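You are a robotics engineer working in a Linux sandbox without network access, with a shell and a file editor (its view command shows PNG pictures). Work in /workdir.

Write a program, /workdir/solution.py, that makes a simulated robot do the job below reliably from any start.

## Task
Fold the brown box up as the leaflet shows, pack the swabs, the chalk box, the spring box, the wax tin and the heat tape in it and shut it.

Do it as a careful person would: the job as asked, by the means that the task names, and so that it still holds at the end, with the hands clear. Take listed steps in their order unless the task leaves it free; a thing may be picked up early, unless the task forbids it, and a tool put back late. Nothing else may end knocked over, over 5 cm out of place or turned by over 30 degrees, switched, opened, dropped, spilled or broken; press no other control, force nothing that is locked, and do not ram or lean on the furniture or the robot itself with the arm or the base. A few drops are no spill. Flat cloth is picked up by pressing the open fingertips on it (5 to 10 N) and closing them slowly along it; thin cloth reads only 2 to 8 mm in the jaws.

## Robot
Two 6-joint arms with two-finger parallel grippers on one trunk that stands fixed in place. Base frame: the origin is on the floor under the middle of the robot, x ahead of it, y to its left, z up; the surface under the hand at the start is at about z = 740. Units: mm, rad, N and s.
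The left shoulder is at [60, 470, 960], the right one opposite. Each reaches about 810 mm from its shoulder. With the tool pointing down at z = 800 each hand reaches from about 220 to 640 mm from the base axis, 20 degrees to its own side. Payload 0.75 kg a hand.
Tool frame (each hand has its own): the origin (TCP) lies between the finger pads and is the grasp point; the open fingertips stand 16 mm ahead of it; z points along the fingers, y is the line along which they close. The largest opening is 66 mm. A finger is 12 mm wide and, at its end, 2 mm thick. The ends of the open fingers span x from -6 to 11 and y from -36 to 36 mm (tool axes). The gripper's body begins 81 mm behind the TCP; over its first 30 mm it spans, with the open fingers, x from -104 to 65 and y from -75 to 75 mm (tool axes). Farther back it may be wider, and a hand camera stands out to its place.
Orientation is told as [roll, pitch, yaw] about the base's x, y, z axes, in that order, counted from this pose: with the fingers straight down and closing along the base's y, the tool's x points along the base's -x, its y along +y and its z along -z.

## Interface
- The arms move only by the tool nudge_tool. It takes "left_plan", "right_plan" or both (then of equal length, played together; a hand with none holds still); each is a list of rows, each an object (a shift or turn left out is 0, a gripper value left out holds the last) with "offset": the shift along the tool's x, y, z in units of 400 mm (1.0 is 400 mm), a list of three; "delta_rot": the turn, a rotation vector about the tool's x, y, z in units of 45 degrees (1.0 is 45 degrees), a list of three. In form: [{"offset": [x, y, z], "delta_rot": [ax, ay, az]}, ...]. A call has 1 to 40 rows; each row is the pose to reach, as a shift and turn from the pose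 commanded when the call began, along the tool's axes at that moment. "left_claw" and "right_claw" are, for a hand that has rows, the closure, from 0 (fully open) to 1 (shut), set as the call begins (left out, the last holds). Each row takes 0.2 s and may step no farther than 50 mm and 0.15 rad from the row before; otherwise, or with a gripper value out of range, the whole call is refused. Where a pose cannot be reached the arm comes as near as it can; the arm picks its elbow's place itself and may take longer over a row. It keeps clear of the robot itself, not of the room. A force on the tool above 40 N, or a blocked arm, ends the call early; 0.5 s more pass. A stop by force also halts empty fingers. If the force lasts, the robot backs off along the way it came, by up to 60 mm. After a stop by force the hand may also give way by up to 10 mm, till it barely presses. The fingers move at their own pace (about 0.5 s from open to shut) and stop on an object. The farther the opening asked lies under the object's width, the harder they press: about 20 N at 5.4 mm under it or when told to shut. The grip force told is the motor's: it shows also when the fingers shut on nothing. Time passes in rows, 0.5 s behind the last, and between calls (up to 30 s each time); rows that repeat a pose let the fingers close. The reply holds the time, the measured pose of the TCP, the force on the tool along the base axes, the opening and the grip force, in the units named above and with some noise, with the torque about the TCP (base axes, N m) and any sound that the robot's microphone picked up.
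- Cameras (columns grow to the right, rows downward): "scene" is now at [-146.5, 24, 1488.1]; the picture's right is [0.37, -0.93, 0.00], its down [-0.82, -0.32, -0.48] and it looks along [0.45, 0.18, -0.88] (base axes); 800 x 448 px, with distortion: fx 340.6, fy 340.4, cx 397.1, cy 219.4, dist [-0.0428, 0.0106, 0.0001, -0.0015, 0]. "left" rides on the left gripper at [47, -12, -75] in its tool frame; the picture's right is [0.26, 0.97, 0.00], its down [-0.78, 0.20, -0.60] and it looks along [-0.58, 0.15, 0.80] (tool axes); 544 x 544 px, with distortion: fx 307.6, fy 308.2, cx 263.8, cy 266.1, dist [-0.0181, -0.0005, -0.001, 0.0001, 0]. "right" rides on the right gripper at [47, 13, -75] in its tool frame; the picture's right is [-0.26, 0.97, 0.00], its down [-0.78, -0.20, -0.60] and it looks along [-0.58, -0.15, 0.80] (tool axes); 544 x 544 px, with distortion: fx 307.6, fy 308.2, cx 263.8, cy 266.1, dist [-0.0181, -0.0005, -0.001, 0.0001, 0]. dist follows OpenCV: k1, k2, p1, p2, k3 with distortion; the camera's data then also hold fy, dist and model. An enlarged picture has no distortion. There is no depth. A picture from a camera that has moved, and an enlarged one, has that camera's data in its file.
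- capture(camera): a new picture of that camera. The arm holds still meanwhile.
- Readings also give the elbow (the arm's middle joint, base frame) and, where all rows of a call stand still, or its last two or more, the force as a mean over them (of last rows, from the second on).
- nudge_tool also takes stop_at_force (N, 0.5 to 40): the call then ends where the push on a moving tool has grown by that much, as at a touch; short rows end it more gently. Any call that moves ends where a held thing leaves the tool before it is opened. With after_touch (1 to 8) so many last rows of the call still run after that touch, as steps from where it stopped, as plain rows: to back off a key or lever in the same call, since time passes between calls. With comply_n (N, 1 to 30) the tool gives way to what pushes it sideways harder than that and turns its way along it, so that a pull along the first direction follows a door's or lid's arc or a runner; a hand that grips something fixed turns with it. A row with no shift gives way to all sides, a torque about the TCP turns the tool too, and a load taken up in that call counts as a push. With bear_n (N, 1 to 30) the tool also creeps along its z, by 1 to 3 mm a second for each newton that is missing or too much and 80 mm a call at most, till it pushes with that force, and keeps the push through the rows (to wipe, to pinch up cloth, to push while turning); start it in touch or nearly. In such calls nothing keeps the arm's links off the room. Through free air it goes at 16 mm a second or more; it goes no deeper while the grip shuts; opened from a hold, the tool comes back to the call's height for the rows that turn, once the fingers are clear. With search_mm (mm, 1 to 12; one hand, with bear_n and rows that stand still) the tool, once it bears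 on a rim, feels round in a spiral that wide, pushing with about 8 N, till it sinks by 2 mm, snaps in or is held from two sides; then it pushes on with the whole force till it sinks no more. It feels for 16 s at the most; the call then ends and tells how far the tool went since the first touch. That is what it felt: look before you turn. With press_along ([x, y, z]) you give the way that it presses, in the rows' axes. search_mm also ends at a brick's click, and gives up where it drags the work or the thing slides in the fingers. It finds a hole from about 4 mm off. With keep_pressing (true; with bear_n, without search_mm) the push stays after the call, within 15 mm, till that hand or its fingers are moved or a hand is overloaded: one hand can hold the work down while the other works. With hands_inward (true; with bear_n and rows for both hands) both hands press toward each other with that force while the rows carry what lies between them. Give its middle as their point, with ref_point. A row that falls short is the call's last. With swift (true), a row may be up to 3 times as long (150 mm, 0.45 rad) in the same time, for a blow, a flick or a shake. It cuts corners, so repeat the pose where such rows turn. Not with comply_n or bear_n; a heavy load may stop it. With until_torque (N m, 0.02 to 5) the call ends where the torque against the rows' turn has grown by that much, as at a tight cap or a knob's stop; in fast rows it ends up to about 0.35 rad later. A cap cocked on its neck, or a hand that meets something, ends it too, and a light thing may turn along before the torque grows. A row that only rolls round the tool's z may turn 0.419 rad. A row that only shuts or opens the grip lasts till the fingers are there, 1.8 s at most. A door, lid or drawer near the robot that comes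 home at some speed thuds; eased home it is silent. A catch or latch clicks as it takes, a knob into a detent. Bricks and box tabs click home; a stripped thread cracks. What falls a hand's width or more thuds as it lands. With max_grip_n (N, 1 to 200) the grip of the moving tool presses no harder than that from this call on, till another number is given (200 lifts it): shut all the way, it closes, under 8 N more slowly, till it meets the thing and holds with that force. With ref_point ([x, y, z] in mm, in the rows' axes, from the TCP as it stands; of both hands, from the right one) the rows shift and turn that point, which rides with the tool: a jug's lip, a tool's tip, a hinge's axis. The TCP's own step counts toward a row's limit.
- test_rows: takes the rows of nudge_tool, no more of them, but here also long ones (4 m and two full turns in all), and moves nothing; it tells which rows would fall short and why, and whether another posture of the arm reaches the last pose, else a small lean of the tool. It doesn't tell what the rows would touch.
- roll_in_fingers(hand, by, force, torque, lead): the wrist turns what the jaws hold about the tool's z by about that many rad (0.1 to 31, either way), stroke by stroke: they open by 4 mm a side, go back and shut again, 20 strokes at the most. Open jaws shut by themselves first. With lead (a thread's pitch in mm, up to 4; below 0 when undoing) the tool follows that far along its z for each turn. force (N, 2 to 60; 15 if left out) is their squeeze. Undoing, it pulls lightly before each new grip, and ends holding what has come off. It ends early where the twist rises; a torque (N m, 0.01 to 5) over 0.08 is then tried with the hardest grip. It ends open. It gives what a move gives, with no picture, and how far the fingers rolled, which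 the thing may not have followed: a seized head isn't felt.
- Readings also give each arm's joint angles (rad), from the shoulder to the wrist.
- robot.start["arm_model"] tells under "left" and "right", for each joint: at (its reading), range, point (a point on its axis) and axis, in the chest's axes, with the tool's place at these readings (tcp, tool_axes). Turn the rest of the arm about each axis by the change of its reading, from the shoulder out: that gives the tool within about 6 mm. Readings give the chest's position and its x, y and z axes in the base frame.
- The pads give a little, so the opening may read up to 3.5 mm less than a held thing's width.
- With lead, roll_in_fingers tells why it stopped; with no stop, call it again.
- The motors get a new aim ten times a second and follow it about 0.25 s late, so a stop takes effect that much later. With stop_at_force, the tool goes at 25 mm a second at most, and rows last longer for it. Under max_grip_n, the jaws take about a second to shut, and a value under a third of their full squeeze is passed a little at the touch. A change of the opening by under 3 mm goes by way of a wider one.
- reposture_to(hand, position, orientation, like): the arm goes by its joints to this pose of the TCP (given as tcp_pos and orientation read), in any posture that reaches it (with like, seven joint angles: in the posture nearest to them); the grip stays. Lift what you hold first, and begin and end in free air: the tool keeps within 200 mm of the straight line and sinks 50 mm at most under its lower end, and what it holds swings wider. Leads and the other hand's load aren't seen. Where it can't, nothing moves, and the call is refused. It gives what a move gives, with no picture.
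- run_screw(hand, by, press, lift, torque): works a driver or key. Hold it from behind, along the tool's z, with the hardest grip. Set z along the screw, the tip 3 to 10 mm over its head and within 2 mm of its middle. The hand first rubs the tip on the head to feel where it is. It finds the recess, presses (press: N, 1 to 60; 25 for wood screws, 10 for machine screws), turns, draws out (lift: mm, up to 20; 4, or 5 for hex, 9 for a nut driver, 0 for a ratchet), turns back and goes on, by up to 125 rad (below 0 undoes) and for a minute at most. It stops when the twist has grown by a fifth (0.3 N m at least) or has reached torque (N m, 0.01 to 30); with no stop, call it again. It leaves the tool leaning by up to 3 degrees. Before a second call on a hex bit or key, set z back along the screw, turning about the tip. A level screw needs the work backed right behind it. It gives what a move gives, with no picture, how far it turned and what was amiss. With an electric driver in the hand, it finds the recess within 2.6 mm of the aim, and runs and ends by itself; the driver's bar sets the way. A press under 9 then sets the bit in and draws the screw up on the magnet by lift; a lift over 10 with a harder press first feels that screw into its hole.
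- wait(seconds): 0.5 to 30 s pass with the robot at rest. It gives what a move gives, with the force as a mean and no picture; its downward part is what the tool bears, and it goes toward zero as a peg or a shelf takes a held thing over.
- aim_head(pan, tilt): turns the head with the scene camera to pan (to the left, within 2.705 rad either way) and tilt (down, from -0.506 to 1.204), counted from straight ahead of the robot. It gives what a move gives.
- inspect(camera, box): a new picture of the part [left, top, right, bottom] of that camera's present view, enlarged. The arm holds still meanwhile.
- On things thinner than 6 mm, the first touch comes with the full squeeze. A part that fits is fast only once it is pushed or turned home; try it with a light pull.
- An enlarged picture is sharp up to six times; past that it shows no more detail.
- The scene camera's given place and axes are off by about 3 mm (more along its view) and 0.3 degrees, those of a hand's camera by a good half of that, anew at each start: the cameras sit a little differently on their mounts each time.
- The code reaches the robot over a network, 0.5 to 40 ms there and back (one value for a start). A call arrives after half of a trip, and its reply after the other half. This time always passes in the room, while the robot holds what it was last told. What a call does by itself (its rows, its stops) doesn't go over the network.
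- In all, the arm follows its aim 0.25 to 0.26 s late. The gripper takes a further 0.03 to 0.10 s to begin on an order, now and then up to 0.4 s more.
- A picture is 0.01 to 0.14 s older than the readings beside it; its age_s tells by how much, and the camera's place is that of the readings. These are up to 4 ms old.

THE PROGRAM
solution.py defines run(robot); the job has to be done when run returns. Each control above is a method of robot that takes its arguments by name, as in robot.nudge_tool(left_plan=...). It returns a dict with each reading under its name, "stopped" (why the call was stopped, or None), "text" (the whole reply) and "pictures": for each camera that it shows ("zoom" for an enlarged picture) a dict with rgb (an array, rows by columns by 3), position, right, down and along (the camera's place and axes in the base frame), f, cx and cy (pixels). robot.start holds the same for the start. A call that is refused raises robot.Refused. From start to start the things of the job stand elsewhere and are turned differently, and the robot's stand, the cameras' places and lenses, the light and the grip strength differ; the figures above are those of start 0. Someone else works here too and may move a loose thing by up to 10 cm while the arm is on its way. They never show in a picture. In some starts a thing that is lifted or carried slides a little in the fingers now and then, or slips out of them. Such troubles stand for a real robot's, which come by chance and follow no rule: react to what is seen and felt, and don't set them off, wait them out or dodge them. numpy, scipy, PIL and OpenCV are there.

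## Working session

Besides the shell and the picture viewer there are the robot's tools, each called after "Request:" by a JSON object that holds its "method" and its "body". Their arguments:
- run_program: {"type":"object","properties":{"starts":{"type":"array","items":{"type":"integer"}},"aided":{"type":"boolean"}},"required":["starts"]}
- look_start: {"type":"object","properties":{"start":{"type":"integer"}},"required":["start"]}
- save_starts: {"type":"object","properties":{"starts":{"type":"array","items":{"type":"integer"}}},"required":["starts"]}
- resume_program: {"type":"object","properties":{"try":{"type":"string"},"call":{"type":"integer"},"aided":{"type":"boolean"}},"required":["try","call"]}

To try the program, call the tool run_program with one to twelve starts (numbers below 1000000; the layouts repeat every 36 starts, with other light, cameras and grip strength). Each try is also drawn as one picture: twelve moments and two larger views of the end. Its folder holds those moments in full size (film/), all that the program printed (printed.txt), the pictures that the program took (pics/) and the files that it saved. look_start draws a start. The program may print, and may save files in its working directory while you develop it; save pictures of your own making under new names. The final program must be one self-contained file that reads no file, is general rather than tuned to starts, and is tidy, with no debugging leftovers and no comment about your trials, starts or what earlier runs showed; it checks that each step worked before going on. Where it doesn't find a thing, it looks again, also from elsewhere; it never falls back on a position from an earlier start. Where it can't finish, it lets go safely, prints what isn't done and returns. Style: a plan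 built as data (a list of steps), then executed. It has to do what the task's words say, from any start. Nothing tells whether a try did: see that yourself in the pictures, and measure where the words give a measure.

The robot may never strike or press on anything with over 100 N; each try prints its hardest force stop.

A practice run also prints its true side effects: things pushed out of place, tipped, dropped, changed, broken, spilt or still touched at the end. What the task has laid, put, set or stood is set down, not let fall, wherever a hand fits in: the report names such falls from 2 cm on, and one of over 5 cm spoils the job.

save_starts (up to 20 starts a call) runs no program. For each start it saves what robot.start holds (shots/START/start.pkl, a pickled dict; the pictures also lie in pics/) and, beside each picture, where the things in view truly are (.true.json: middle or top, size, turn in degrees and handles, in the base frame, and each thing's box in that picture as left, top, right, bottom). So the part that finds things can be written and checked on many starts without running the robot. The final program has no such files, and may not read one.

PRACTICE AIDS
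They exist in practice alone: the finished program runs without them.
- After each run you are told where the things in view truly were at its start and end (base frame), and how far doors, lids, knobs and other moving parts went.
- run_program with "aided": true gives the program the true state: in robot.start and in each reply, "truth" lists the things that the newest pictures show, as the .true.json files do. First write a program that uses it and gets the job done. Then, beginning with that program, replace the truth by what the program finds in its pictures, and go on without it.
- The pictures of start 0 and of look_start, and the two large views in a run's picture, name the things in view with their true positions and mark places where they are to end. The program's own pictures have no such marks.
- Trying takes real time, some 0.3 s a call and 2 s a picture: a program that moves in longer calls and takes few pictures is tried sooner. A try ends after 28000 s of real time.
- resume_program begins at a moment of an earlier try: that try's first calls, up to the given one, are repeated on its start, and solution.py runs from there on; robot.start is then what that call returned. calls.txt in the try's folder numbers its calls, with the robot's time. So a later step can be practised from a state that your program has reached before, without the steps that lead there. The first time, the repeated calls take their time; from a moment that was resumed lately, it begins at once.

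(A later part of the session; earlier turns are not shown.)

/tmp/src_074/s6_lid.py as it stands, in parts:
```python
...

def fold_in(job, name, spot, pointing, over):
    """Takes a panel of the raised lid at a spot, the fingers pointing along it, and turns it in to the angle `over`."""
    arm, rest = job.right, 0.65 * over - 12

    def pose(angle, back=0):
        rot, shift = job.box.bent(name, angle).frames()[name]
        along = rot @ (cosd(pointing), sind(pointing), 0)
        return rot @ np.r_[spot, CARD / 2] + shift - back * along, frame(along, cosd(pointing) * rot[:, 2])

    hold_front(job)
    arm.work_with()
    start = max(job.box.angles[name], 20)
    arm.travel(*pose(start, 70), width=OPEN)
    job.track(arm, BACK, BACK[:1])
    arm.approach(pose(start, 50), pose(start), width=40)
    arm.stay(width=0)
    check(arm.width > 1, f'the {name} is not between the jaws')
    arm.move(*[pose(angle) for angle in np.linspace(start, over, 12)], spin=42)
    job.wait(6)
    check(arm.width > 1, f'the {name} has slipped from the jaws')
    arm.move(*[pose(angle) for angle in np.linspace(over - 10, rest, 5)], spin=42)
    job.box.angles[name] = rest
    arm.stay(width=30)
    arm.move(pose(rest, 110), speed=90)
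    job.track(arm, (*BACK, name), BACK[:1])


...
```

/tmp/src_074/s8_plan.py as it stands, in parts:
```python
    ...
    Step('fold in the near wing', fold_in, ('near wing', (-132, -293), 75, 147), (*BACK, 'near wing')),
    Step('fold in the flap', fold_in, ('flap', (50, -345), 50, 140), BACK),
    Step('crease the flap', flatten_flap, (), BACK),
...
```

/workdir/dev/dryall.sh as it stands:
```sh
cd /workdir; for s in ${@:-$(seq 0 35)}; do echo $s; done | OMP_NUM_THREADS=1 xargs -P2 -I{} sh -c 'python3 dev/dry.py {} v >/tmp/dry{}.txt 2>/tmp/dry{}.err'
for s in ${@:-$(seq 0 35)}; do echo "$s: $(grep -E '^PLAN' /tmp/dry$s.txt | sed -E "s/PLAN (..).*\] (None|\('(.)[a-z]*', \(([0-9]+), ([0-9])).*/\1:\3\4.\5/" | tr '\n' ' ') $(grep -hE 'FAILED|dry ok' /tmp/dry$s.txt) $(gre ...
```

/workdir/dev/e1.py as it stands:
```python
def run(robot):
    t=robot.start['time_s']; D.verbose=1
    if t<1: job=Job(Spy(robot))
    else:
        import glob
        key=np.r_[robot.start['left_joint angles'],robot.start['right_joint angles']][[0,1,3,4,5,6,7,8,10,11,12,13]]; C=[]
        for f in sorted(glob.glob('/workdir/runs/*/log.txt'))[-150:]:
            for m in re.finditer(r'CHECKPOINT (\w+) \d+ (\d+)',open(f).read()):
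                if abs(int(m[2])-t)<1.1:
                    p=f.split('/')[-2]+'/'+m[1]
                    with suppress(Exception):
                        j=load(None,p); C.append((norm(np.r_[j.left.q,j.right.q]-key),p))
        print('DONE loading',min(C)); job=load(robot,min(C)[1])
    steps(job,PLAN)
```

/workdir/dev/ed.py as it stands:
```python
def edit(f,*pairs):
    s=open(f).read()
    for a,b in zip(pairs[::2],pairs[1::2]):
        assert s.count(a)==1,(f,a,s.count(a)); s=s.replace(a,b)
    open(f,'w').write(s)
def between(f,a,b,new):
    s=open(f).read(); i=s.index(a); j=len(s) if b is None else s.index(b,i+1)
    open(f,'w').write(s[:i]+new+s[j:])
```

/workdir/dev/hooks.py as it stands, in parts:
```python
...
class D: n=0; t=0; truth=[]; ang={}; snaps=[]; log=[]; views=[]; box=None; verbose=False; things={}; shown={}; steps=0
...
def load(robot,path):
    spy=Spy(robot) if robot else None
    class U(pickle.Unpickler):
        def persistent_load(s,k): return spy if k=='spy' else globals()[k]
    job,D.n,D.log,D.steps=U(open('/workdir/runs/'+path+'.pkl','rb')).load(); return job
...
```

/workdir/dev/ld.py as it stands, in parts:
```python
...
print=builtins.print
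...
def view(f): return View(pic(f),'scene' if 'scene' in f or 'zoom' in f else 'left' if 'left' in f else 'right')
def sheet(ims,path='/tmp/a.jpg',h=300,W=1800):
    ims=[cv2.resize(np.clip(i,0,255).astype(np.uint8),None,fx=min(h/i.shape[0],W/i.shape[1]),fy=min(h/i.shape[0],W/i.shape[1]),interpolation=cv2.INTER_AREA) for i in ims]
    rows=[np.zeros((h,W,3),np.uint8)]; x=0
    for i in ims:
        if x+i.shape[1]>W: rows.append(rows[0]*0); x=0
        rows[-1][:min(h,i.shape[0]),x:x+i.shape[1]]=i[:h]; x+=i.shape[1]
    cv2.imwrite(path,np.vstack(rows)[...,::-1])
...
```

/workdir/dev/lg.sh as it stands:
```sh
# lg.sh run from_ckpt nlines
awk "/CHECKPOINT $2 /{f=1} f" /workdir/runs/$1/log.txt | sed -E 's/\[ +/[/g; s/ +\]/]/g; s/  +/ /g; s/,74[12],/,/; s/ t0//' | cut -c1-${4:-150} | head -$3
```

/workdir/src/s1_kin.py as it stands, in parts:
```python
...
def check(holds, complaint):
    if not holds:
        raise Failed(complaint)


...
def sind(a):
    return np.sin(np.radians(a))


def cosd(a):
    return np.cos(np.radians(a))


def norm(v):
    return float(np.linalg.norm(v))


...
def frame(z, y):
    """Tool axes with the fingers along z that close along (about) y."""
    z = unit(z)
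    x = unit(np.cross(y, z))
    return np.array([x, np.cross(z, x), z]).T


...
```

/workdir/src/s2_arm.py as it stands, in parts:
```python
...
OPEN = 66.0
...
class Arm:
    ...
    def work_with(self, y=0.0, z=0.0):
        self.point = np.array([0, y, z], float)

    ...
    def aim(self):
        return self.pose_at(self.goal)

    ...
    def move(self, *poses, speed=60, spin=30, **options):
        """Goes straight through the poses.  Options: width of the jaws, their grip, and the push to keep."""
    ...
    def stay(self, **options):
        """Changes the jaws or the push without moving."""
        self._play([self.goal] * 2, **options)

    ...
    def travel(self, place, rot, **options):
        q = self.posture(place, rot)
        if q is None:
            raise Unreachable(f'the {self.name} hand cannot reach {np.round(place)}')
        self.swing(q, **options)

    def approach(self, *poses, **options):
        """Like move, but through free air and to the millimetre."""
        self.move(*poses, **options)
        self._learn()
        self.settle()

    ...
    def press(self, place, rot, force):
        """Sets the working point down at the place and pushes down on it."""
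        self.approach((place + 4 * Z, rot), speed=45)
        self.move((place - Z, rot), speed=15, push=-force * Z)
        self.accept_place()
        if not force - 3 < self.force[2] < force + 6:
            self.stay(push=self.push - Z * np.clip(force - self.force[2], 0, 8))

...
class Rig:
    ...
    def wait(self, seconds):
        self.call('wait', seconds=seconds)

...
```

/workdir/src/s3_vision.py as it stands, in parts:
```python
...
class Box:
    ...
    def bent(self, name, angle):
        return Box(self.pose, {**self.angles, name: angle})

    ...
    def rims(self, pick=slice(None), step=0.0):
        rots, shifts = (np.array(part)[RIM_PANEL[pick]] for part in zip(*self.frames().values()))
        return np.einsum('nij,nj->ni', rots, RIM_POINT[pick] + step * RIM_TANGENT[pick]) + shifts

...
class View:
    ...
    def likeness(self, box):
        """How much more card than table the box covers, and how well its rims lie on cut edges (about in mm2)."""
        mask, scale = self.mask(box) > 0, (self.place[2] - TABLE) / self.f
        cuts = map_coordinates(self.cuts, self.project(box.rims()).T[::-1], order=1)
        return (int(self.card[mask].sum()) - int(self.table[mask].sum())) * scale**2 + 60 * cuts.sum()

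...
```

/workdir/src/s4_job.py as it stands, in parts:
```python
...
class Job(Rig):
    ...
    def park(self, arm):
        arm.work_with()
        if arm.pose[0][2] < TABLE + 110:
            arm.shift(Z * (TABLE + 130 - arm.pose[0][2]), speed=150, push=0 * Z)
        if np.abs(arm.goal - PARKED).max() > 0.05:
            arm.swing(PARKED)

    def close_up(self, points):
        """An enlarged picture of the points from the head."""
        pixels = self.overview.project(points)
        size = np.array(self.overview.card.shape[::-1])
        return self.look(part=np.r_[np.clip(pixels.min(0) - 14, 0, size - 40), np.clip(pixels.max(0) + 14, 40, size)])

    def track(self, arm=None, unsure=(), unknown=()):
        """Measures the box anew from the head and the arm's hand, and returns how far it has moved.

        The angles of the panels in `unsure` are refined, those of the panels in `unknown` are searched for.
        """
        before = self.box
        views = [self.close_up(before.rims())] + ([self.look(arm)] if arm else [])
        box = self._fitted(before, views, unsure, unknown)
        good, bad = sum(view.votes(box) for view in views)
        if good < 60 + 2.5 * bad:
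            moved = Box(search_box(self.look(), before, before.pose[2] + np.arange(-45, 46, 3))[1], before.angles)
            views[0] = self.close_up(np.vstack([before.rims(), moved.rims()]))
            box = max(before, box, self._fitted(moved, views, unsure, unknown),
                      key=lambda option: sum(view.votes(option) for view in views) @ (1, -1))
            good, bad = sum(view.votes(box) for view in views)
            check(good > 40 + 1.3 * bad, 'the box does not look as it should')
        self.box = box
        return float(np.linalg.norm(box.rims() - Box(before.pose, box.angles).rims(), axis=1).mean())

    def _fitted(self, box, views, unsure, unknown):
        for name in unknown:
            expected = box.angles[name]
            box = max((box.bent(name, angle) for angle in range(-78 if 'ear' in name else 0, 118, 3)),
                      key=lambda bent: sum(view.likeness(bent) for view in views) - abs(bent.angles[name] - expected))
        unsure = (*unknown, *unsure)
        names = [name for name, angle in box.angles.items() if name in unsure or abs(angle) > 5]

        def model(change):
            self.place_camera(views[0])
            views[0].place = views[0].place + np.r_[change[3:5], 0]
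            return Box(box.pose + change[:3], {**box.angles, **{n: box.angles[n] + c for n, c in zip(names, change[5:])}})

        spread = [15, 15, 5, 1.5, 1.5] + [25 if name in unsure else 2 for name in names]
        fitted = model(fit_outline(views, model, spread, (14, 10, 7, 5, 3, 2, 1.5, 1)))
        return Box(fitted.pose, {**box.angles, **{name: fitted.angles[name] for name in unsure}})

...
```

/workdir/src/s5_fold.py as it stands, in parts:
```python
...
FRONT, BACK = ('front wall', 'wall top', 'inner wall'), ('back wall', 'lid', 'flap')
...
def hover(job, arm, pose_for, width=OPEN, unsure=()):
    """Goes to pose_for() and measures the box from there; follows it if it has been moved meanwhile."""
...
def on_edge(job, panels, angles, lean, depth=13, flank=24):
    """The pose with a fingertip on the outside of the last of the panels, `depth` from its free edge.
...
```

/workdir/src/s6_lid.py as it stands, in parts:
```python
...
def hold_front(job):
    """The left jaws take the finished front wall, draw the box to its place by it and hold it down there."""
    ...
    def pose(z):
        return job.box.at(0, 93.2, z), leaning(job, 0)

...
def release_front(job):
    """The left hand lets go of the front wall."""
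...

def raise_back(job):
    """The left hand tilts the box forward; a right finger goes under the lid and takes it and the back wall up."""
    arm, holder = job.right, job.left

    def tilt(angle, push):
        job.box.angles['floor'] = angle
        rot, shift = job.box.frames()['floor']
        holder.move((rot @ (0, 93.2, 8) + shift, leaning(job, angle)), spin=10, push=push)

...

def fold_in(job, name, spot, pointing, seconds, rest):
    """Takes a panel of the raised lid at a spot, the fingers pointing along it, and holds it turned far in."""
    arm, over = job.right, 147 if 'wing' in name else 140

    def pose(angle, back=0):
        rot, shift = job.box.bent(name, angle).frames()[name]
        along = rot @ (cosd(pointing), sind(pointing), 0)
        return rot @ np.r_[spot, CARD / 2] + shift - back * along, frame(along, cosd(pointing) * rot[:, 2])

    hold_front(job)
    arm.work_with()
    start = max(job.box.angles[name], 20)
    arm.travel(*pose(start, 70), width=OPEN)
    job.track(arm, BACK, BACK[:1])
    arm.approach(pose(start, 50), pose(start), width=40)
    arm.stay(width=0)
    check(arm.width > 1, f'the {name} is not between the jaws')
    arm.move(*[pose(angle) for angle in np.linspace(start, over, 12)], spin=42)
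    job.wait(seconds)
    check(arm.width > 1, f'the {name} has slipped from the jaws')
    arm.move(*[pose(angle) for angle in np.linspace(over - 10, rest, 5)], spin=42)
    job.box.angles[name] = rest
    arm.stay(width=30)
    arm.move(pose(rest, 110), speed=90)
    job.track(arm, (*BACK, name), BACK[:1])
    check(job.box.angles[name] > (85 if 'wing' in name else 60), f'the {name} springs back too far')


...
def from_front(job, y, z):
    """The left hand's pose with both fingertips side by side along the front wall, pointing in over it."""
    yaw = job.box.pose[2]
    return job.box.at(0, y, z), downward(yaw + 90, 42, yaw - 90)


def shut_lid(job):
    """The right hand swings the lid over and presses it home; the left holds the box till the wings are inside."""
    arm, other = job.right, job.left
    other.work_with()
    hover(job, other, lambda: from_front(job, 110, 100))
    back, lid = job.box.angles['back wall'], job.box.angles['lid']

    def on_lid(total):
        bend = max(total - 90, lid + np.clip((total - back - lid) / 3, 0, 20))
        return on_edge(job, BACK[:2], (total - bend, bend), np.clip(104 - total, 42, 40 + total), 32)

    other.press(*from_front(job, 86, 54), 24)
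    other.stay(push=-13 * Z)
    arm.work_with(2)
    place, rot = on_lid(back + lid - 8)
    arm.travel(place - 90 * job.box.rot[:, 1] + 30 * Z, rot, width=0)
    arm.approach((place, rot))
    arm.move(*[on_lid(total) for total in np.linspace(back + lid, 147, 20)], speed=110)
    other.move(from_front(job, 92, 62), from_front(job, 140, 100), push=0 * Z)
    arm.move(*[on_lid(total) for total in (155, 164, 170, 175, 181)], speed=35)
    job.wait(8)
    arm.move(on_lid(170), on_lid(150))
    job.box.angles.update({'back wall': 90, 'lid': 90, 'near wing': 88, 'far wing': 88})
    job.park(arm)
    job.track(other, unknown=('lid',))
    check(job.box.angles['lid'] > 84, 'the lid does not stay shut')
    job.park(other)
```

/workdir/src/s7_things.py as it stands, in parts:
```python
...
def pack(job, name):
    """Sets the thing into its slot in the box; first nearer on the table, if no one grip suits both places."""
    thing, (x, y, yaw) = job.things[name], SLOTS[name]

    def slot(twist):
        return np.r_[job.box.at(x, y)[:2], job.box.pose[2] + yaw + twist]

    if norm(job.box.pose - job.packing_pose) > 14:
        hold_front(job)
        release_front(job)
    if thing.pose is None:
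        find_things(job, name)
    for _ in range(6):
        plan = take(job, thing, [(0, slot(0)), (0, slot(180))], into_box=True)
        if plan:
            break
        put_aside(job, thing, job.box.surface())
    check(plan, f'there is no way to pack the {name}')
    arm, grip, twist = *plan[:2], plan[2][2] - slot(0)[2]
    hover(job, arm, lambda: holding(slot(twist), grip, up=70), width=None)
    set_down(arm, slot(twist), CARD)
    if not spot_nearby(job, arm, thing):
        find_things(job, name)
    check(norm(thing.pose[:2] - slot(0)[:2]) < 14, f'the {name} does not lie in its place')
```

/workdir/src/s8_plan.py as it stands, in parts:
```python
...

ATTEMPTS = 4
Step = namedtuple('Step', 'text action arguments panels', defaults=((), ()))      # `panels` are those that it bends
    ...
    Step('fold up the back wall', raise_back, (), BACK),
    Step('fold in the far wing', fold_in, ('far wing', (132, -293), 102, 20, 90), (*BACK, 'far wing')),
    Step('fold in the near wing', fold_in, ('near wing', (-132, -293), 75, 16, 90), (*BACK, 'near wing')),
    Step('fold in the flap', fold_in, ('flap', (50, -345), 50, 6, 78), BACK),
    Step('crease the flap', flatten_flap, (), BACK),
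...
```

```bash
cd /workdir/dev && cat > /tmp/t.py <<'EOF'
import sys; sys.path.insert(0,'/workdir/dev')
from ld import *
for p,ns in(('075_start23/c18',(348,349,350,352,353,363,364,366,375,376,378)),('074_start22/c17',(445,446,448,457,458))):
    job=load(None,p); print(p,np.degrees(job.right.offsets))
    for n,name,q,goal,order,heading,F,w,run,push,strain,lost in D.log:
        if n in ns: print(n,np.degrees(q),'q-goal',np.degrees(q-goal),'ord-q',np.degrees(order-q),'str',np.degrees(strain))
EOF
python3 /tmp/t.py; python3 - <<'EOF'
import cv2,glob,numpy as np
F=sorted(glob.glob('/workdir/runs/076_start23/film/*')); print(F)
EOF
```

```text
075_start23/c18 [ 0.6  0.  -0.2 -2.3  2.  -1.7]
348 [ -0.2  40.5  85.1  56.8  78.5 132.3] q-goal [-0.   0.2 -0.1  0.2  0.4 -0.5] ord-q [ 0.1 -0.5  0.3  0.4 -0.4  0. ] str [ 0.8 -0.9 -0.   0.   0.2  0.1]
349 [ -0.3  40.5  85.4  56.8  78.  133.2] q-goal [-0.1  0.2  0.2  0.2 -0.1  0.4] ord-q [ 0.2 -0.5  0.1  0.4 -0.1 -0.8] str [ 0.8 -1.  -0.  -0.1  0.3 -0.2]
350 [ -0.   21.5 118.8  75.2  51.4  -7.2] q-goal [-1.1  0.   0.3  0.2 -0.7  4.6] ord-q [ 0.9 -0.2 -0.1  0.2  0.7 -5. ] str [ 1.2 -0.9 -0.1 -0.2  0.9 -0.8]
352 [  2.6  27.  101.3  56.   62.   70.6] q-goal [-0.5 -0.1  0.3 -0.4 -0.2  0.2] ord-q [ 0.3 -0.2 -0.9  0.6  0.3 -0. ] str [-0.8 -1.2 -1.2  0.8 -0.9 -0. ]
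353 [  2.8  27.1 101.3  56.6  62.   70.5] q-goal [-0.3 -0.   0.3  0.1 -0.2  0. ] ord-q [ 0.1 -0.2 -0.9  0.1  0.3  0.1] str [-1.2 -1.1 -0.9  0.5 -0.7  0.1]
363 [  2.6  -4.2 165.   97.8  48.2 -54.4] q-goal [ 0.2 -0.5 -0.1 -0.9 -0.3  0.5] ord-q [-0.   0.1 -0.1  1.   0.6 -0.5] str [ 0.1 -0.3 -0.  -0.   0.3  0.1]
364 [  2.3  11.1 136.   59.5  63.2 100.7] q-goal [-0.3  0.2  0.4 -0.3  0.  -3.8] ord-q [ 0.2 -0.1 -0.7  1.2  0.3  3.9] str [-0.4 -0.6 -0.9  1.1 -0.1  0.6]
366 [  8.8  -6.1 149.6  67.4  46.4  45.3] q-goal [-0.2  0.2  0.1 -0.  -0.  -0. ] ord-q [ 0.4 -0.8  0.3  0.9 -0.2 -0.4] str [ 1.2 -0.5  0.2  0.   0.9  0.1]
375 [  5.9   0.8 145.4 122.8  26.2 -89.2] q-goal [ 0.   0.  -0.1 -0.7  0.   1.3] ord-q [ 0.  -0.1 -0.4  1.5  0.2 -2. ] str [-0.7 -0.6 -0.8  0.2  0.2 -0.2]
376 [  54.2   40.4  107.3  108.7  -94.2 -113.9] q-goal [ 0.  -0.3 -0.1  0.3 -0.3 -0.4] ord-q [ 0.1  0.  -0.3 -0.6 -0.5 -0.2] str [ 1.3 -0.6 -0.4 -0.9  0.2 -0. ]
378 [ 41.5   7.2 127.7 118.8 -46.7 -95.9] q-goal [ 0.1  0.3 -0.1  0.7 -0.7 -0.4] ord-q [-0.3 -1.5  0.4 -0.2  0.5  0.6] str [-1.2 -0.9  0.3  0.2 -0.9  0.1]
074_start22/c17 [-1.5 -0.5  0.6  2.1  1.1 -2.5]
445 [  2.9  45.9  69.7  47.2  83.4 143.3] q-goal [ 0.   0.   0.  -0.  -0.   0.6] ord-q [ 0.2 -0.7  0.   0.5  0.1 -0.8] str [-0.1 -1.1 -0.3  0.1 -0.1 -0.2]
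446 [  3.9  24.8 106.9  61.3  53.    1.9] q-goal [-0.3  0.3 -0.1  0.2 -0.2  1.9] ord-q [ 0.1 -2.2  0.2  0.2  0.2 -2.2] str [ 1.9 -1.5  0.2 -0.1  1.5 -0.3]
448 [ 5.9 32.  87.5 45.  66.5 79.6] q-goal [-0.3 -0.   0.1  0.2 -0.1 -0.6] ord-q [ 0.1 -0.6 -0.7 -0.1  0.4  0.8] str [-1.  -1.2 -1.   0.3 -1.  -0. ]
457 [-14.4  25.9 152.9  85.4  66.  -72.9] q-goal [-0.1  0.2 -0.1  0.   0.2 -1.2] ord-q [ 0.4 -0.5  0.2  0.1  0.1  1. ] str [ 0.4 -0.5  0.1 -0.1 -0.   0.1]
458 [ -6.2  30.  124.8  56.4  74.5  85.6] q-goal [-0.3  0.   0.4 -0.1 -0.  -3.5] ord-q [ 0.1 -0.5 -0.6  0.1  0.6  3.6] str [-0.9 -0.7 -0.5  0.6 -0.1  0.6]
['/workdir/runs/076_start23/film/00_458s.png', '/workdir/runs/076_start23/film/01_484s.png', '/workdir/runs/076_start23/film/02_511s.png', '/workdir/runs/076_start23/film/03_538s.png', '/workdir/runs/076_start23/film/04_568s.png', '/workdir/runs/076_start23/film/05_598s.png', '/workdir/runs/076_start23/film/06_665s.png', '/workdir/runs/076_start23/film/07_701s.png', '/workdir/runs/076_start23/film/08_741s.png', '/workdir/runs/076_start23/film/09_781s.png', '/workdir/runs/076_start23/film/10_830s.png', '/workdir/runs/076_start23/film/11_853s.png']
```

```bash
cd /workdir && cat > /tmp/e.py <<'EOF'
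import sys; sys.path.insert(0,'/workdir/dev')
from ed import *
f='src/s6_lid.py'
edit(f,'''def fold_in(job, name, spot, pointing, seconds, rest):
    """Takes a panel of the raised lid at a spot, the fingers pointing along it, and holds it turned far in."""
    arm, over = job.right, 147 if 'wing' in name else 140
''','''def fold_in(job, name, spot, pointing, over):
    """Takes a panel of the raised lid at a spot, the fingers pointing along it, and turns it in to the angle `over`."""
    arm, rest = job.right, 0.57 * over
''','    job.wait(seconds)\n','    job.wait(6)\n    arm.stay()\n')
edit('src/s8_plan.py',"102, 20, 90)","118, 157)","75, 16, 90)","73, 157)","50, 6, 78)","50, 140)")
EOF
python3 /tmp/e.py; sh mk.sh; sh dev/dryall.sh 23; grep Could /tmp/dry23.txt; sed -i 's/    steps(job,PLAN)/    steps(job,PLAN[:20]+PLAN[25:])/' dev/e1.py; sed -i 's/^ATTEMPTS = 4/ATTEMPTS = 2/' src/s8_plan.py; sh mk.sh
```

```text
23: wa:l0.0 he:l0.0 sw:l12.0 ch:l22.1 sp:. sp:. sp:l12.0 wa:l30.0 he:l0.1  dry ok 950 s 0 views 
```

Request:
{"method": "resume_program", "body": {"try": "075_start23", "call": 344, "aided": true}}

```text
start 23: the program ran to its end; ended at 804 s after 107 calls; force stops 0; side effects: none; picture: runs/077_start23/film.png
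truly, at the start (base frame, mm): brown box middle [437.0, -215.0, 741.0], turned -172.0 degrees; swabs middle [480.0, 182.0, 750.0], turned 115.0 degrees; brown box inside top [438.0, -217.0, 743.0], turned -172.0 degrees; chalk box middle [384.0, 276.0, 749.0], turned -116.0 degrees; spring box middle [562.0, 44.0, 750.0], turned -142.0 degrees; wax tin middle [440.0, 73.0, 750.0], turned 112.0 degrees; heat tape middle [288.0, 33.0, 749.0], turned 78.0 degrees; brown box right front ear middle [290.0, -113.0, 741.0], turned to -0.0 degrees (shut 90.0, open 0.0); brown box front wall middle [420.0, -96.0, 741.0], turned to -0.0 degrees (shut 90.0, open 0.0); brown box wall top middle [416.0, -69.0, 741.0], turned to -0.0 degrees (shut 90.0, open 0.0); brown box right side middle [308.0, -234.0, 741.0], turned to 0.0 degrees (shut 90.0, open 0.0); brown box inner wall middle [412.0, -42.0, 741.0], turned to 0.0 degrees (shut 90.0, open 0.0); brown box left front ear middle [549.0, -75.0, 741.0], turned to -0.0 degrees (shut 90.0, open 0.0); brown box right back ear middle [326.0, -353.0, 741.0], turned to 0.0 degrees (shut 90.0, open 0.0); brown box back wall middle [455.0, -335.0, 741.0], turned to -0.0 degrees (shut 90.0, open 0.0); brown box left side middle [567.0, -196.0, 741.0], turned to 0.0 degrees (shut 90.0, open 0.0)
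truly, at the end (base frame, mm): brown box middle [382.0, -34.0, 741.0], turned -180.0 degrees; swabs middle [480.0, 182.0, 750.0], turned 115.0 degrees; brown box inside top [382.0, -36.0, 743.0], turned -180.0 degrees; chalk box middle [384.0, 276.0, 749.0], turned -116.0 degrees; spring box middle [562.0, 44.0, 750.0], turned -142.0 degrees; wax tin middle [293.0, 309.0, 750.0], turned 168.0 degrees; heat tape middle [293.0, 202.0, 749.0], turned 127.0 degrees; cross bar middle [352.0, 605.0, 749.0], turned 1.0 degrees; spacer block middle [525.0, 608.0, 751.0], turned -3.0 degrees; baby sleeve middle [371.0, 673.0, 746.0], turned -91.0 degrees; brown box lid middle [383.0, -130.0, 866.0], turned to 56.5 degrees (shut 90.0, open 0.0); brown box lid flap middle [383.0, -82.0, 944.0], turned to 98.0 degrees (shut 90.0, open 0.0); brown box right lid wing middle [280.0, -112.0, 863.0], turned to 88.1 degrees (shut 90.0, open 0.0); brown box back wall middle [383.0, -145.0, 761.0], turned to 52.7 degrees (shut 90.0, open 0.0)
truly, parts that move: brown box right front ear turns from 90 (shut) to 0 (open) degrees: -0 at the start, -0 to -0 on the way, -0 at the end; brown box front wall turns from 90 (shut) to 0 (open) degrees: -0 at the start, -0 to 90.4 on the way, 89.4 at the end; brown box wall top turns from 90 (shut) to 0 (open) degrees: -0 at the start, -0 to 89.6 on the way, 89.6 at the end; brown box right side turns from 90 (shut) to 0 (open) degrees: 0 at the start, 0 to 90.3 on the way, 90.2 at the end; brown box inner wall turns from 90 (shut) to 0 (open) degrees: 0 at the start, 0 to 94.3 on the way, 89.5 at the end; brown box left front ear turns from 90 (shut) to 0 (open) degrees: -0 at the start, -0 to 89.7 on the way, 89.6 at the end; brown box right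 back ear turns from 90 (shut) to 0 (open) degrees: 0 at the start, 0 to 90 on the way, 89.8 at the end; brown box back wall turns from 90 (shut) to 0 (open) degrees: -0 at the start, -0 to 52.7 on the way, 52.7 at the end
DONE loading (0.0025047882815230076, '075_start23/c15')
Could not fold in the near wing: the near wing springs back too far.
DONE B382,-34,741,0 t0 BW=53 lid=56 flap=98 nW=88 fW=87
```

```bash
cd /workdir; sed -E 's/\[ +/[/g; s/ +\]/]/g; s/  +/ /g; s/,74[12],/,/; s/ t0//' runs/077_start23/log.txt | grep -E "W=|w=|shut_lid|fold_in\+19" | grep -v CHECK| cut -c1-150
```

```text
345 596 fold_in+12 r e [0. 0.6 0.7] z155.7 w 65.9 F [-21 1 0] B382,-33,1 nS=90 fS=89 FW=90 WT=87 IW=94 fF=90 fB=90
347 596 track [375.4 -34.4 0.2] bw=34/nan l=-2/nan f=-0/1 [374 7] [177 12] | B382,-33,1 nB=90
350 601 fold_in+15 r e [-0.8 0.8 -1.6] z111.7 w 2.0 F [-6 -1 2] B382,-33,1 lid=-2 fW=18
351 606 fold_in+17 r e [1.1 -5.1 -1.7] z112.7 w 3.1 F [3 0 4] B380,-35,743,0 t1 lid=-7 flap=-18 fW=147
353 614 fold_in+19 r e [0.7 -5.9 -2.8] z111.7 w 3.1 F [0 1 2] B380,-35,743,0 t1 flap=-16
354 618 fold_in+21 r e [-1.1 -1.8 -1.5] z128.1 w 2.0 F [-12 -2 -1] B381,-35,0 lid=-3 flap=-3 fW=90
355 619 fold_in+23 r e [0.5 -1.5 0.2] z129.8 w 29.6 F [-11 -2 0] B381,-35,0 fW=87
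358 621 track [374.6 -36.2 -0.1] bw=34/nan l=-3/nan f=-3/-3 fw=88/87 [379 6] [161 2] | B381,-35,0 
361 626 track [377.7 -34.8 -0.] bw=35/nan l=-4/nan f=-4/-3 [365 6] [210 24] | B381,-35,0 
364 631 fold_in+15 r e [2.1 -0.1 0.6] z114.6 w 2.0 F [1 0 -2] B380,-35,0 nW=17
365 637 fold_in+17 r e [-6. -2.9 -3.5] z111.7 w 3.9 F [-11 -5 1] B381,-34,0 lid=-13 flap=-17 nW=142
367 645 fold_in+19 r e [-4.5 -3.2 -3.1] z112.1 w 4.3 F [-7 -5 2] B382,-34,0 
368 647 fold_in+21 r e [2.2 -1.2 -1.3] z129.0 w 2.0 F [9 -3 -3] B382,-34,0 lid=-6 flap=-6 nW=89
369 648 fold_in+23 r e [0.9 0.3 -1.2] z129.2 w 29.6 F [5 0 -5] B382,-34,0 lid=-3 nW=84
372 651 track [377.7 -35.3 0.4] bw=36/nan l=-4/nan f=-8/-6 nw=85/84 [325 7] [72 2] | B382,-34,0 
374 655 draw_back+8 r e [0.5 -0.4 0.1] z269.3 w 29.6 F [0 1 -6] B382,-34,0 BW=36
381 668 track [377.7 -35.6 0.5] bw=34/34 l=-2/-3 f=-8/-6 nw=60/84 [379 14] | B382,-33,0 
389 679 hold_front+14 l e [-0.4 -0.7 -0.7] z9.3 w 8.2 F [-8 11 2] B381,-37,743,0 BW=34
393 684 track [375.8 -37.6 0.5] bw=35/nan l=-4/-2 f=-6/-6 [366 8] [147 21] | B381,-37,0 
395 688 fold_in+15 r e [-0.5 -0.6 -0.3] z125.5 w 2.0 F [-1 -2 4] B381,-37,0 lid=-1 nW=60
396 691 fold_in+17 r e [-2.7 -1.6 -1.2] z112.7 w 2.7 F [-9 -1 1] B380,-37,0 lid=-6 flap=-20 nW=148
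398 699 fold_in+19 r e [-2. -1.9 -0.9] z113.0 w 3.1 F [-5 -2 1] B381,-37,0 
399 702 fold_in+21 r e [-0.9 -1.2 -0.5] z128.6 w 2.0 F [7 -3 -1] B381,-37,0 lid=-4 flap=-8 nW=90
403 705 track [376. -38.1 -0.] bw=32/nan l=-3/nan f=-8/-8 nw=89/88 [318 9] [80 3] | B381,-37,0 
406 710 track [378. -39.3 -0.2] bw=34/nan l=-4/-3 f=-11/-8 [321 8] [104 23] | B381,-37,0 
413 729 fold_in+19 r e [-1.5 1.9 3.7] z126.4 w 2.0 F [-2 -3 6] B381,-38,0 
418 735 track [378.3 -39. -0.5] bw=32/nan l=-2/-0 f=79/80 [270 7] [112 13] | B381,-38,0 
428 753 track [378.7 -37.9 -0.3] bw=29/nan l=-4/-1 f=100/98 [297 18] [146 21] | B381,-38,0 
435 765 shut_lid+11 l e [-0.4 0.5 0.3] z58.3 w 65.9 F [-6 6 5] B382,-39,0 
436 766 shut_lid+11 l e [-0.5 0.5 1.7] z54.7 w 65.9 F [-2 1 26] B382,-39,0 WT=90 IW=90
437 767 shut_lid+12 l e [-0.1 0.2 0.3] z55.0 w 65.9 F [-2 1 12] B382,-39,0 
438 769 shut_lid+15 r e [-1.7 -0.7 0.4] z75.6 w 0.0 F [-7 4 3] B382,-39,0 
439 772 shut_lid+16 r e [0.4 0. 0.5] z45.7 w 0.0 F [2 -2 4] B382,-39,0 
440 777 shut_lid+17 r e [0.1 -0.3 0.4] z133.4 w 0.0 F [-8 -9 3] B382,-39,0 lid=56
441 779 shut_lid+18 l e [0.2 0. 0.1] z100.1 w 65.9 F [7 -6 -7] B381,-34,0 
442 783 shut_lid+19 r e [0.6 1.7 3.] z51.6 w 0.0 F [-4 -4 5] B382,-33,0 lid=91
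444 794 shut_lid+21 r e [1.4 -1. -1.1] z125.3 w 0.0 F [9 9 -6] B382,-34,0 lid=67
451 804 park+5 l e [1.5 0.1 1.4] z302.6 w 65.9 F [2 1 -5] B382,-34,0 BW=53
DONE B382,-34,0 BW=53 lid=56 flap=98 nW=88 fW=87
```

```bash
cd /workdir && cat > /tmp/e.py <<'EOF'
import sys; sys.path.insert(0,'/workdir/dev')
from ed import *
f='src/s6_lid.py'
edit(f,'def fold_in(job, name, spot, pointing, over):','def fold_in(job, name, spot, pointing, over, least):',
'    job.wait(6)\n    arm.stay()\n','    job.wait(6)\n',"(85 if 'wing' in name else 60)","least")
between(f,'def shut_lid(',None,'''def shut_lid(job):
    """One right finger swings the lid over and presses it home; the left hand holds the box till the wings are in.

    The far wing and the flap go in by themselves.  The other finger tucks in the near wing, whose spring
    against the side wall then keeps the lid shut.
    """
    arm, holder = job.right, job.left
    restore_place(job)
    holder.work_with()
    hover(job, holder, lambda: from_front(job, 110, 100), unsure=BACK[:2])
    back, lid = job.box.angles['back wall'], job.box.angles['lid']
    inward, start = job.box.rot[:, 0], back + lid

    def on_lid(total, aside, tilt):
        bend = max(total - 90, lid + np.clip((total - start) / 3, 0, max(0, 20 - lid)))
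        place, rot = on_edge(job, BACK[:2], (total - bend, bend), np.clip(104 - total, 42, 40 + total), 40, 15)
        across = job.box.rot @ (-cosd(tilt), sind(tilt) * sind(total), sind(tilt) * cosd(total))
        return place - aside * inward, frame(rot[:, 2] - across * (across @ rot[:, 2]), across)

    holder.press(*from_front(job, 86, 54), 24)
    holder.stay(push=-17 * Z)
    arm.work_with(-OPEN / 2)
    way = [on_lid(total, 66, np.interp(total, (45, 95), (0, 27)))
           for total in np.linspace(start - 8, max(start, 100), 14)]
    arm.travel(way[0][0] - 80 * way[0][1][:, 2], way[0][1], width=OPEN)
    arm.approach(way[0])
    arm.move(*way[1:], speed=100)
    arm.move(*[on_lid(total, aside, 27) for total, aside in ((112, 56), (121, 41), (130, 41), (138, 41), (146, 41))],
             speed=35, push=4 * inward)
    check(norm(arm.pose[0] - arm.aim[0]) < 14, 'the wings do not go inside the side walls')
    arm.move(on_lid(147, 48, -6), push=0 * Z)
    holder.move(from_front(job, 92, 62), from_front(job, 140, 100), push=0 * Z)
    for totals in ((155, 164, 173), (177, 181)):
        arm.move(*[on_lid(total, 48, -6) for total in totals], speed=35, push=-4 * Z)
        check(arm.pose[0][2] < arm.aim[0][2] + 9, 'the flap does not go inside the front wall')
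    job.wait(8)
    arm.move(on_lid(170, 48, -6), on_lid(150, 48, -6), push=0 * Z)
    job.box.angles.update({'back wall': 90, 'lid': 90, 'near wing': 88, 'far wing': 88})
    job.park(arm)
    job.track(holder, unknown=BACK[:2])
    check(job.box.angles['back wall'] + job.box.angles['lid'] > 175, 'the lid does not stay shut')
    job.park(holder)
''')
edit(f,'def raise_back(job):','''def restore_place(job):
    """Draws the box back to where it is packed, if it has been moved."""
    if norm((job.box.pose - job.packing_pose) * (1, 1, 2)) > 14:
        hold_front(job)
        release_front(job)


def raise_back(job):''')
edit('src/s7_things.py','''    if norm(job.box.pose - job.packing_pose) > 14:
        hold_front(job)
        release_front(job)
''','    restore_place(job)\n')
edit('src/s8_plan.py',"118, 157)","121, 158, 86)","73, 157)","75, 110, 50)","50, 140)","50, 140, 60)")
f='src/s4_job.py'
edit(f,'''        views = [self.close_up(before.rims())] + (''','''        options = [before] + [before.bent(name, angle) for name in unknown for angle in (0, 45)]
        views = [self.close_up(np.vstack([option.rims() for option in options]))] + (''',
'''        for name in unknown:
            expected''','''        if 'lid' in unknown:
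            box = max((box.bent('back wall', back).bent('lid', lid) for back, lid in product(range(0, 91, 6), repeat=2)),
                      key=lambda bent: sum(view.likeness(bent) for view in views))
        for name in unknown:
            expected''')
EOF
python3 /tmp/e.py; sh mk.sh; sh dev/dryall.sh 23; grep Could /tmp/dry23.txt; uniq /tmp/dry23.err
```

```text
23: wa:l0.0 he:l0.0  dry ok 807 s 0 views DRY leaflet ['travel+4', 'fold_in+12', 'carry_out+8', 'steps+3'] 615.6860086195031
DRY leaflet ['_track1+2', 'fold_in+13', 'carry_out+8', 'steps+3'] 615.6860086195031
DRY leaflet ['fold_in+13', 'carry_out+8', 'steps+3', 'run+13'] 615.6860086195031
DRY leaflet ['travel+4', 'fold_in+12', 'carry_out+8', 'steps+3'] 615.6860086195031
DRY leaflet ['_track1+2', 'fold_in+13', 'carry_out+8', 'steps+3'] 615.6860086195031
DRY leaflet ['fold_in+13', 'carry_out+8', 'steps+3', 'run+13'] 615.6860086195031
```

Request:
{"method": "resume_program", "body": {"try": "075_start23", "call": 344, "aided": true}}

```text
start 23: the program ran to its end; ended at 760 s after 78 calls; force stops 0; side effects: none; picture: runs/078_start23/film.png
truly, at the start (base frame, mm): brown box middle [437.0, -215.0, 741.0], turned -172.0 degrees; swabs middle [480.0, 182.0, 750.0], turned 115.0 degrees; brown box inside top [438.0, -217.0, 743.0], turned -172.0 degrees; chalk box middle [384.0, 276.0, 749.0], turned -116.0 degrees; spring box middle [562.0, 44.0, 750.0], turned -142.0 degrees; wax tin middle [440.0, 73.0, 750.0], turned 112.0 degrees; heat tape middle [288.0, 33.0, 749.0], turned 78.0 degrees; brown box right front ear middle [290.0, -113.0, 741.0], turned to -0.0 degrees (shut 90.0, open 0.0); brown box front wall middle [420.0, -96.0, 741.0], turned to -0.0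 degrees (shut 90.0, open 0.0); brown box wall top middle [416.0, -69.0, 741.0], turned to -0.0 degrees (shut 90.0, open 0.0); brown box right side middle [308.0, -234.0, 741.0], turned to 0.0 degrees (shut 90.0, open 0.0); brown box inner wall middle [412.0, -42.0, 741.0], turned to 0.0 degrees (shut 90.0, open 0.0); brown box left front ear middle [549.0, -75.0, 741.0], turned to -0.0 degrees (shut 90.0, open 0.0); brown box right back ear middle [326.0, -353.0, 741.0], turned to 0.0 degrees (shut 90.0, open 0.0); brown box back wall middle [455.0, -335.0, 741.0], turned to -0.0 degrees (shut 90.0, open 0.0); brown box left side middle [567.0, -196.0, 741.0], turned to 0.0 degrees (shut 90.0, open 0.0)
truly, at the end (base frame, mm): brown box middle [379.0, -19.0, 741.0], turned -179.0 degrees; swabs middle [480.0, 182.0, 750.0], turned 115.0 degrees; brown box inside top [379.0, -21.0, 743.0], turned -179.0 degrees; chalk box middle [384.0, 276.0, 749.0], turned -116.0 degrees; spring box middle [562.0, 44.0, 750.0], turned -142.0 degrees; wax tin middle [293.0, 309.0, 750.0], turned 168.0 degrees; heat tape middle [293.0, 202.0, 749.0], turned 127.0 degrees; cross bar middle [352.0, 605.0, 749.0], turned 1.0 degrees; spacer block middle [525.0, 608.0, 751.0], turned -3.0 degrees; baby sleeve middle [371.0, 673.0, 746.0], turned -91.0 degrees
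truly, parts that move: brown box right front ear turns from 90 (shut) to 0 (open) degrees: -0 at the start, -0 to -0 on the way, -0 at the end; brown box front wall turns from 90 (shut) to 0 (open) degrees: -0 at the start, -0 to 90.2 on the way, 89.4 at the end; brown box wall top turns from 90 (shut) to 0 (open) degrees: -0 at the start, -0 to 89.1 on the way, 89 at the end; brown box right side turns from 90 (shut) to 0 (open) degrees: 0 at the start, 0 to 90.3 on the way, 89.9 at the end; brown box inner wall turns from 90 (shut) to 0 (open) degrees: 0 at the start, 0 to 93.7 on the way, 90.1 at the end; brown box left front ear turns from 90 (shut) to 0 (open) degrees: -0 at the start, -0 to 89.8 on the way, 89.6 at the end; brown box right back ear turns from 90 (shut) to 0 (open) degrees: 0 at the start, 0 to 90.1 on the way, 90.1 at the end; brown box back wall turns from 90 (shut) to 0 (open) degrees: -0 at the start, -0 to -0 on the way, -0 at the end
DONE loading (0.0025047882815230076, '075_start23/c15')
DONE B379,-19,741,1 t0
```

```bash
cd /workdir; sed -E 's/\[ +/[/g; s/ +\]/]/g; s/  +/ /g; s/,74[12],/,/; s/ t0//' runs/078_start23/log.txt | grep -E "W=|w=|shut_lid" | grep -v CHECK| cut -c1-150
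```

```text
345 596 fold_in+12 r e [0.6 -0.7 -0.4] z154.6 w 65.9 F [-23 1 0] B382,-33,1 nS=90 fS=89 FW=90 WT=87 IW=94 fF=90 fB=90
347 596 track [376.1 -35.2 0.1] bw=34/nan l=-3/nan f=-1/1 [372 9] [163 13] | B382,-33,1 nB=90
351 602 fold_in+15 r e [0.3 0.1 -0.7] z112.9 w 2.0 F [-7 0 2] B382,-33,1 lid=-2 fW=17
352 607 fold_in+17 r e [1.8 -4.5 -2.3] z112.1 w 2.3 F [2 0 5] B381,-34,0 t1 lid=-5 flap=-26 fW=151
354 618 fold_in+20 r e [0. -2.3 -1.2] z128.7 w 2.0 F [-13 -2 1] B381,-34,0 lid=-2 flap=1 fW=90
358 621 track [375.3 -35.9 0.] bw=33/nan l=-3/nan f=1/1 fw=90/89 [381 6] [153 1] | B381,-34,0 
361 626 track [378.2 -34.1 0.1] bw=34/nan l=-3/nan f=-0/1 [373 7] [221 30] | B381,-34,0 
364 631 fold_in+15 r e [0.2 0.2 -0.9] z112.1 w 2.0 F [-6 -1 4] B381,-34,0 nW=18
365 635 fold_in+17 r e [-1.2 0.1 -0.] z127.8 w 2.0 F [-8 1 0] B381,-34,0 nW=108
367 644 fold_in+20 r e [1.5 -0.3 0.6] z127.1 w 2.0 F [9 2 -5] B381,-34,0 nW=62
371 647 track [377.1 -34.2 0.3] bw=34/nan l=-3/nan f=-2/1 nw=63/62 [366 7] [170 40] | B381,-34,0 
374 651 track [379. -35.3 0.3] bw=35/nan l=-5/-2 f=-2/1 [368 8] [104 24] | B381,-34,0 
385 675 track [379.2 -35.9 0.3] bw=34/nan l=-2/-1 f=78/79 [263 7] [107 14] | B382,-35,1 
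397 696 track [379.1 -34.6 0.5] bw=30/nan l=-3/-1 f=100/99 [301 15] [134 28] | B382,-34,1 
403 704 track [376.8 -36.5 0.2] bw=27/nan l=1/-1 [342 21] [96 4] | B380,-34,0 
404 707 shut_lid+19 l e [-1.9 1.8 -2.1] z55.9 w 65.9 F [-5 7 6] B380,-34,0 
405 708 shut_lid+19 l e [0.8 -0.4 -0.] z58.0 w 65.9 F [-7 6 4] B380,-34,0 
406 709 shut_lid+19 l e [0.1 -0.5 -0.] z53.0 w 65.9 F [2 -1 22] B380,-33,0 WT=88 IW=91
407 710 shut_lid+20 l e [-0.2 0. -0.1] z52.9 w 65.9 F [-6 3 16] B380,-33,0 
408 714 shut_lid+24 r e [1.1 -0.5 1.8] z93.1 w 65.5 F [2 0 3] B380,-33,0 
409 716 shut_lid+25 r e [0.2 -1.1 1.] z53.0 w 65.5 F [4 -2 3] B380,-33,0 
410 722 shut_lid+26 r e [1.1 0.5 0.1] z189.8 w 65.5 F [-3 -8 0] B380,-33,0 lid=7
411 726 shut_lid+27 r e [1.9 -1.6 -0.1] z131.0 w 65.9 F [-8 -10 5] B383,-33,743,1 t1 lid=55 nW=95
412 729 shut_lid+30 r e [3.3 -2.2 0.8] z129.5 w 65.5 F [-6 -7 3] B383,-33,1 nW=88
413 731 shut_lid+31 l e [2. -3. -2.9] z97.1 w 65.9 F [9 -6 -7] B380,-23,1 
414 734 shut_lid+33 r e [-2.1 -3. -5.] z63.6 w 65.5 F [-5 -8 5] B379,-22,1 lid=86
415 736 shut_lid+33 r e [-0.7 -0.1 1.8] z50.5 w 65.1 F [-1 -5 11] B380,-19,0 lid=92
417 747 shut_lid+36 r e [-1.5 -1.7 -1.6] z120.8 w 65.5 F [6 9 -7] B379,-19,1 
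420 753 track [376.1 -22.1 0.5] bw=92/nan l=90/92 [231 12] [104 6] | B379,-19,1 
```

```bash
cd /workdir && ls runs/078_start23/pics | tail -6; python3 - <<'EOF'
import sys; sys.path.insert(0,'/workdir/dev')
from ld import *
F=sorted(glob.glob('/workdir/runs/078_start23/pics/*.png'))[-2:]
sheet([cv2.imread(f)[...,::-1] for f in F],h=500,W=1400)
EOF
grep -h CHECK runs/078_start23/log.txt | tail -1
```

```text
456_left.json
456_left.png
473_zoom.json
473_zoom.png
474_left.json
474_left.png
CHECKPOINT c21 422 760 B379,-19,741,1 t0 
```

View /tmp/a.jpg

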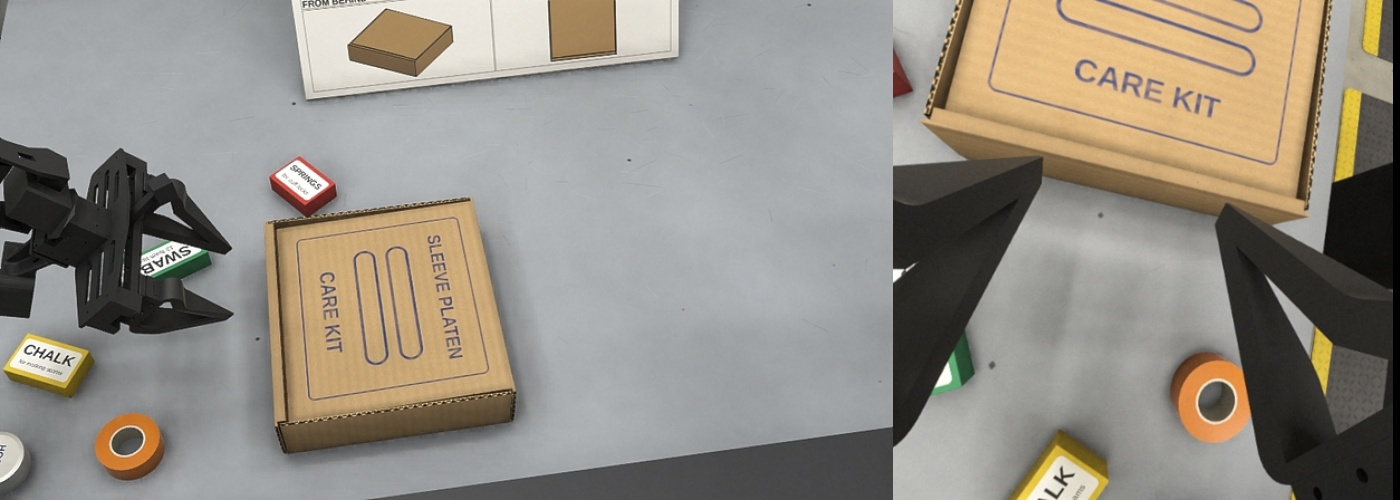

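```bash
cd /workdir && sed -i 's/(177, 181)/(177, 180)/' src/s6_lid.py && sed -i 's/    steps(job,PLAN\[:20\]+PLAN\[25:\])/    steps(job,PLAN)/' dev/e1.py; sed -i 's/^ATTEMPTS = 2/ATTEMPTS = 4/' src/s8_plan.py; sh mk.sh; tail -2 solution.py; sh dev/dryall.sh 0 1 2 4 5 7 | cut -c1-250
```

```text
        print('DONE loading',min(C)); job=load(robot,min(C)[1])
    steps(job,PLAN)
0: wa:l12.0 sp:. sw:l12.0 ch:l22.1 sp:l30.0 wa:l30.0 he:l12.0  dry ok 935 s 0 views DRY leaflet ['travel+4', 'fold_in+12', 'carry_out+8', 'steps+3'] 615.6860086195031
DRY leaflet ['_track1+2', 'fold_in+13', 'carry_out+8', 'steps+3'] 615.6860086195031
DRY leaflet ['fold_in+13', 'carry_out+8', 'steps+3', 'run+13'] 615.6860086195031
1: sw:l0.1 ch:l12.0 sw:l12.0 ch:l22.0 sp:l22.0 wa:l30.0 he:l0.1  dry ok 911 s 0 views DRY leaflet ['travel+4', 'fold_in+12', 'carry_out+8', 'steps+3'] 615.6860086195031
DRY leaflet ['_track1+2', 'fold_in+13', 'carry_out+8', 'steps+3'] 615.6860086195031
DRY leaflet ['fold_in+13', 'carry_out+8', 'steps+3', 'run+13'] 615.6860086195031
2: ch:l22.0 wa:l0.0 he:l12.0 sw:l12.0 ch:l22.0 sp:. sp:. sp:r12.0 wa:l30.0 he:l0.1  dry ok 983 s 0 views DRY leaflet ['travel+4', 'fold_in+12', 'carry_out+8', 'steps+3'] 615.6860086195031
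DRY leaflet ['_track1+2', 'fold_in+13', 'carry_out+8', 'steps+3'] 615.6860086195031
DRY leaflet ['fold_in+13', 'carry_out+8', 'steps+3', 'run+13'] 615.6860086195031
4: sw:l12.0 ch:. ch:. ch:l22.0 sp:l22.0 wa:l30.0 he:l0.1  dry ok 908 s 0 views DRY leaflet ['travel+4', 'fold_in+12', 'carry_out+8', 'steps+3'] 615.6860086195031
DRY leaflet ['_track1+2', 'fold_in+13', 'carry_out+8', 'steps+3'] 615.6860086195031
DRY leaflet ['fold_in+13', 'carry_out+8', 'steps+3', 'run+13'] 615.6860086195031
5: sw:l0.1 wa:l0.0 sw:l12.0 ch:l22.0 sp:l22.0 wa:l30.0 he:l0.1  dry ok 930 s 0 views DRY leaflet ['travel+4', 'fold_in+12', 'carry_out+8', 'steps+3'] 615.6860086195031
DRY leaflet ['_track1+2', 'fold_in+13', 'carry_out+8', 'steps+3'] 615.6860086195031
DRY leaflet ['fold_in+13', 'carry_out+8', 'steps+3', 'run+13'] 615.6860086195031
7: wa:l0.0 sw:l0.1 ch:. sp:r37.0 ch:l12.0 sw:l12.0 ch:l22.0 sp:. sp:. sp:l12.0 wa:l30.0 he:l0.1  dry ok 1041 s 0 views DRY leaflet ['travel+4', 'fold_in+12', 'carry_out+8', 'steps+3'] 615.6860086195031
DRY leaflet ['_track1+2', 'fold_in+13', 'carry_out+8', 'steps+3'] 615.6860086195031
DRY leaflet ['fold_in+13', 'carry_out+8', 'steps+3', 'run+13'] 615.6860086195031
```

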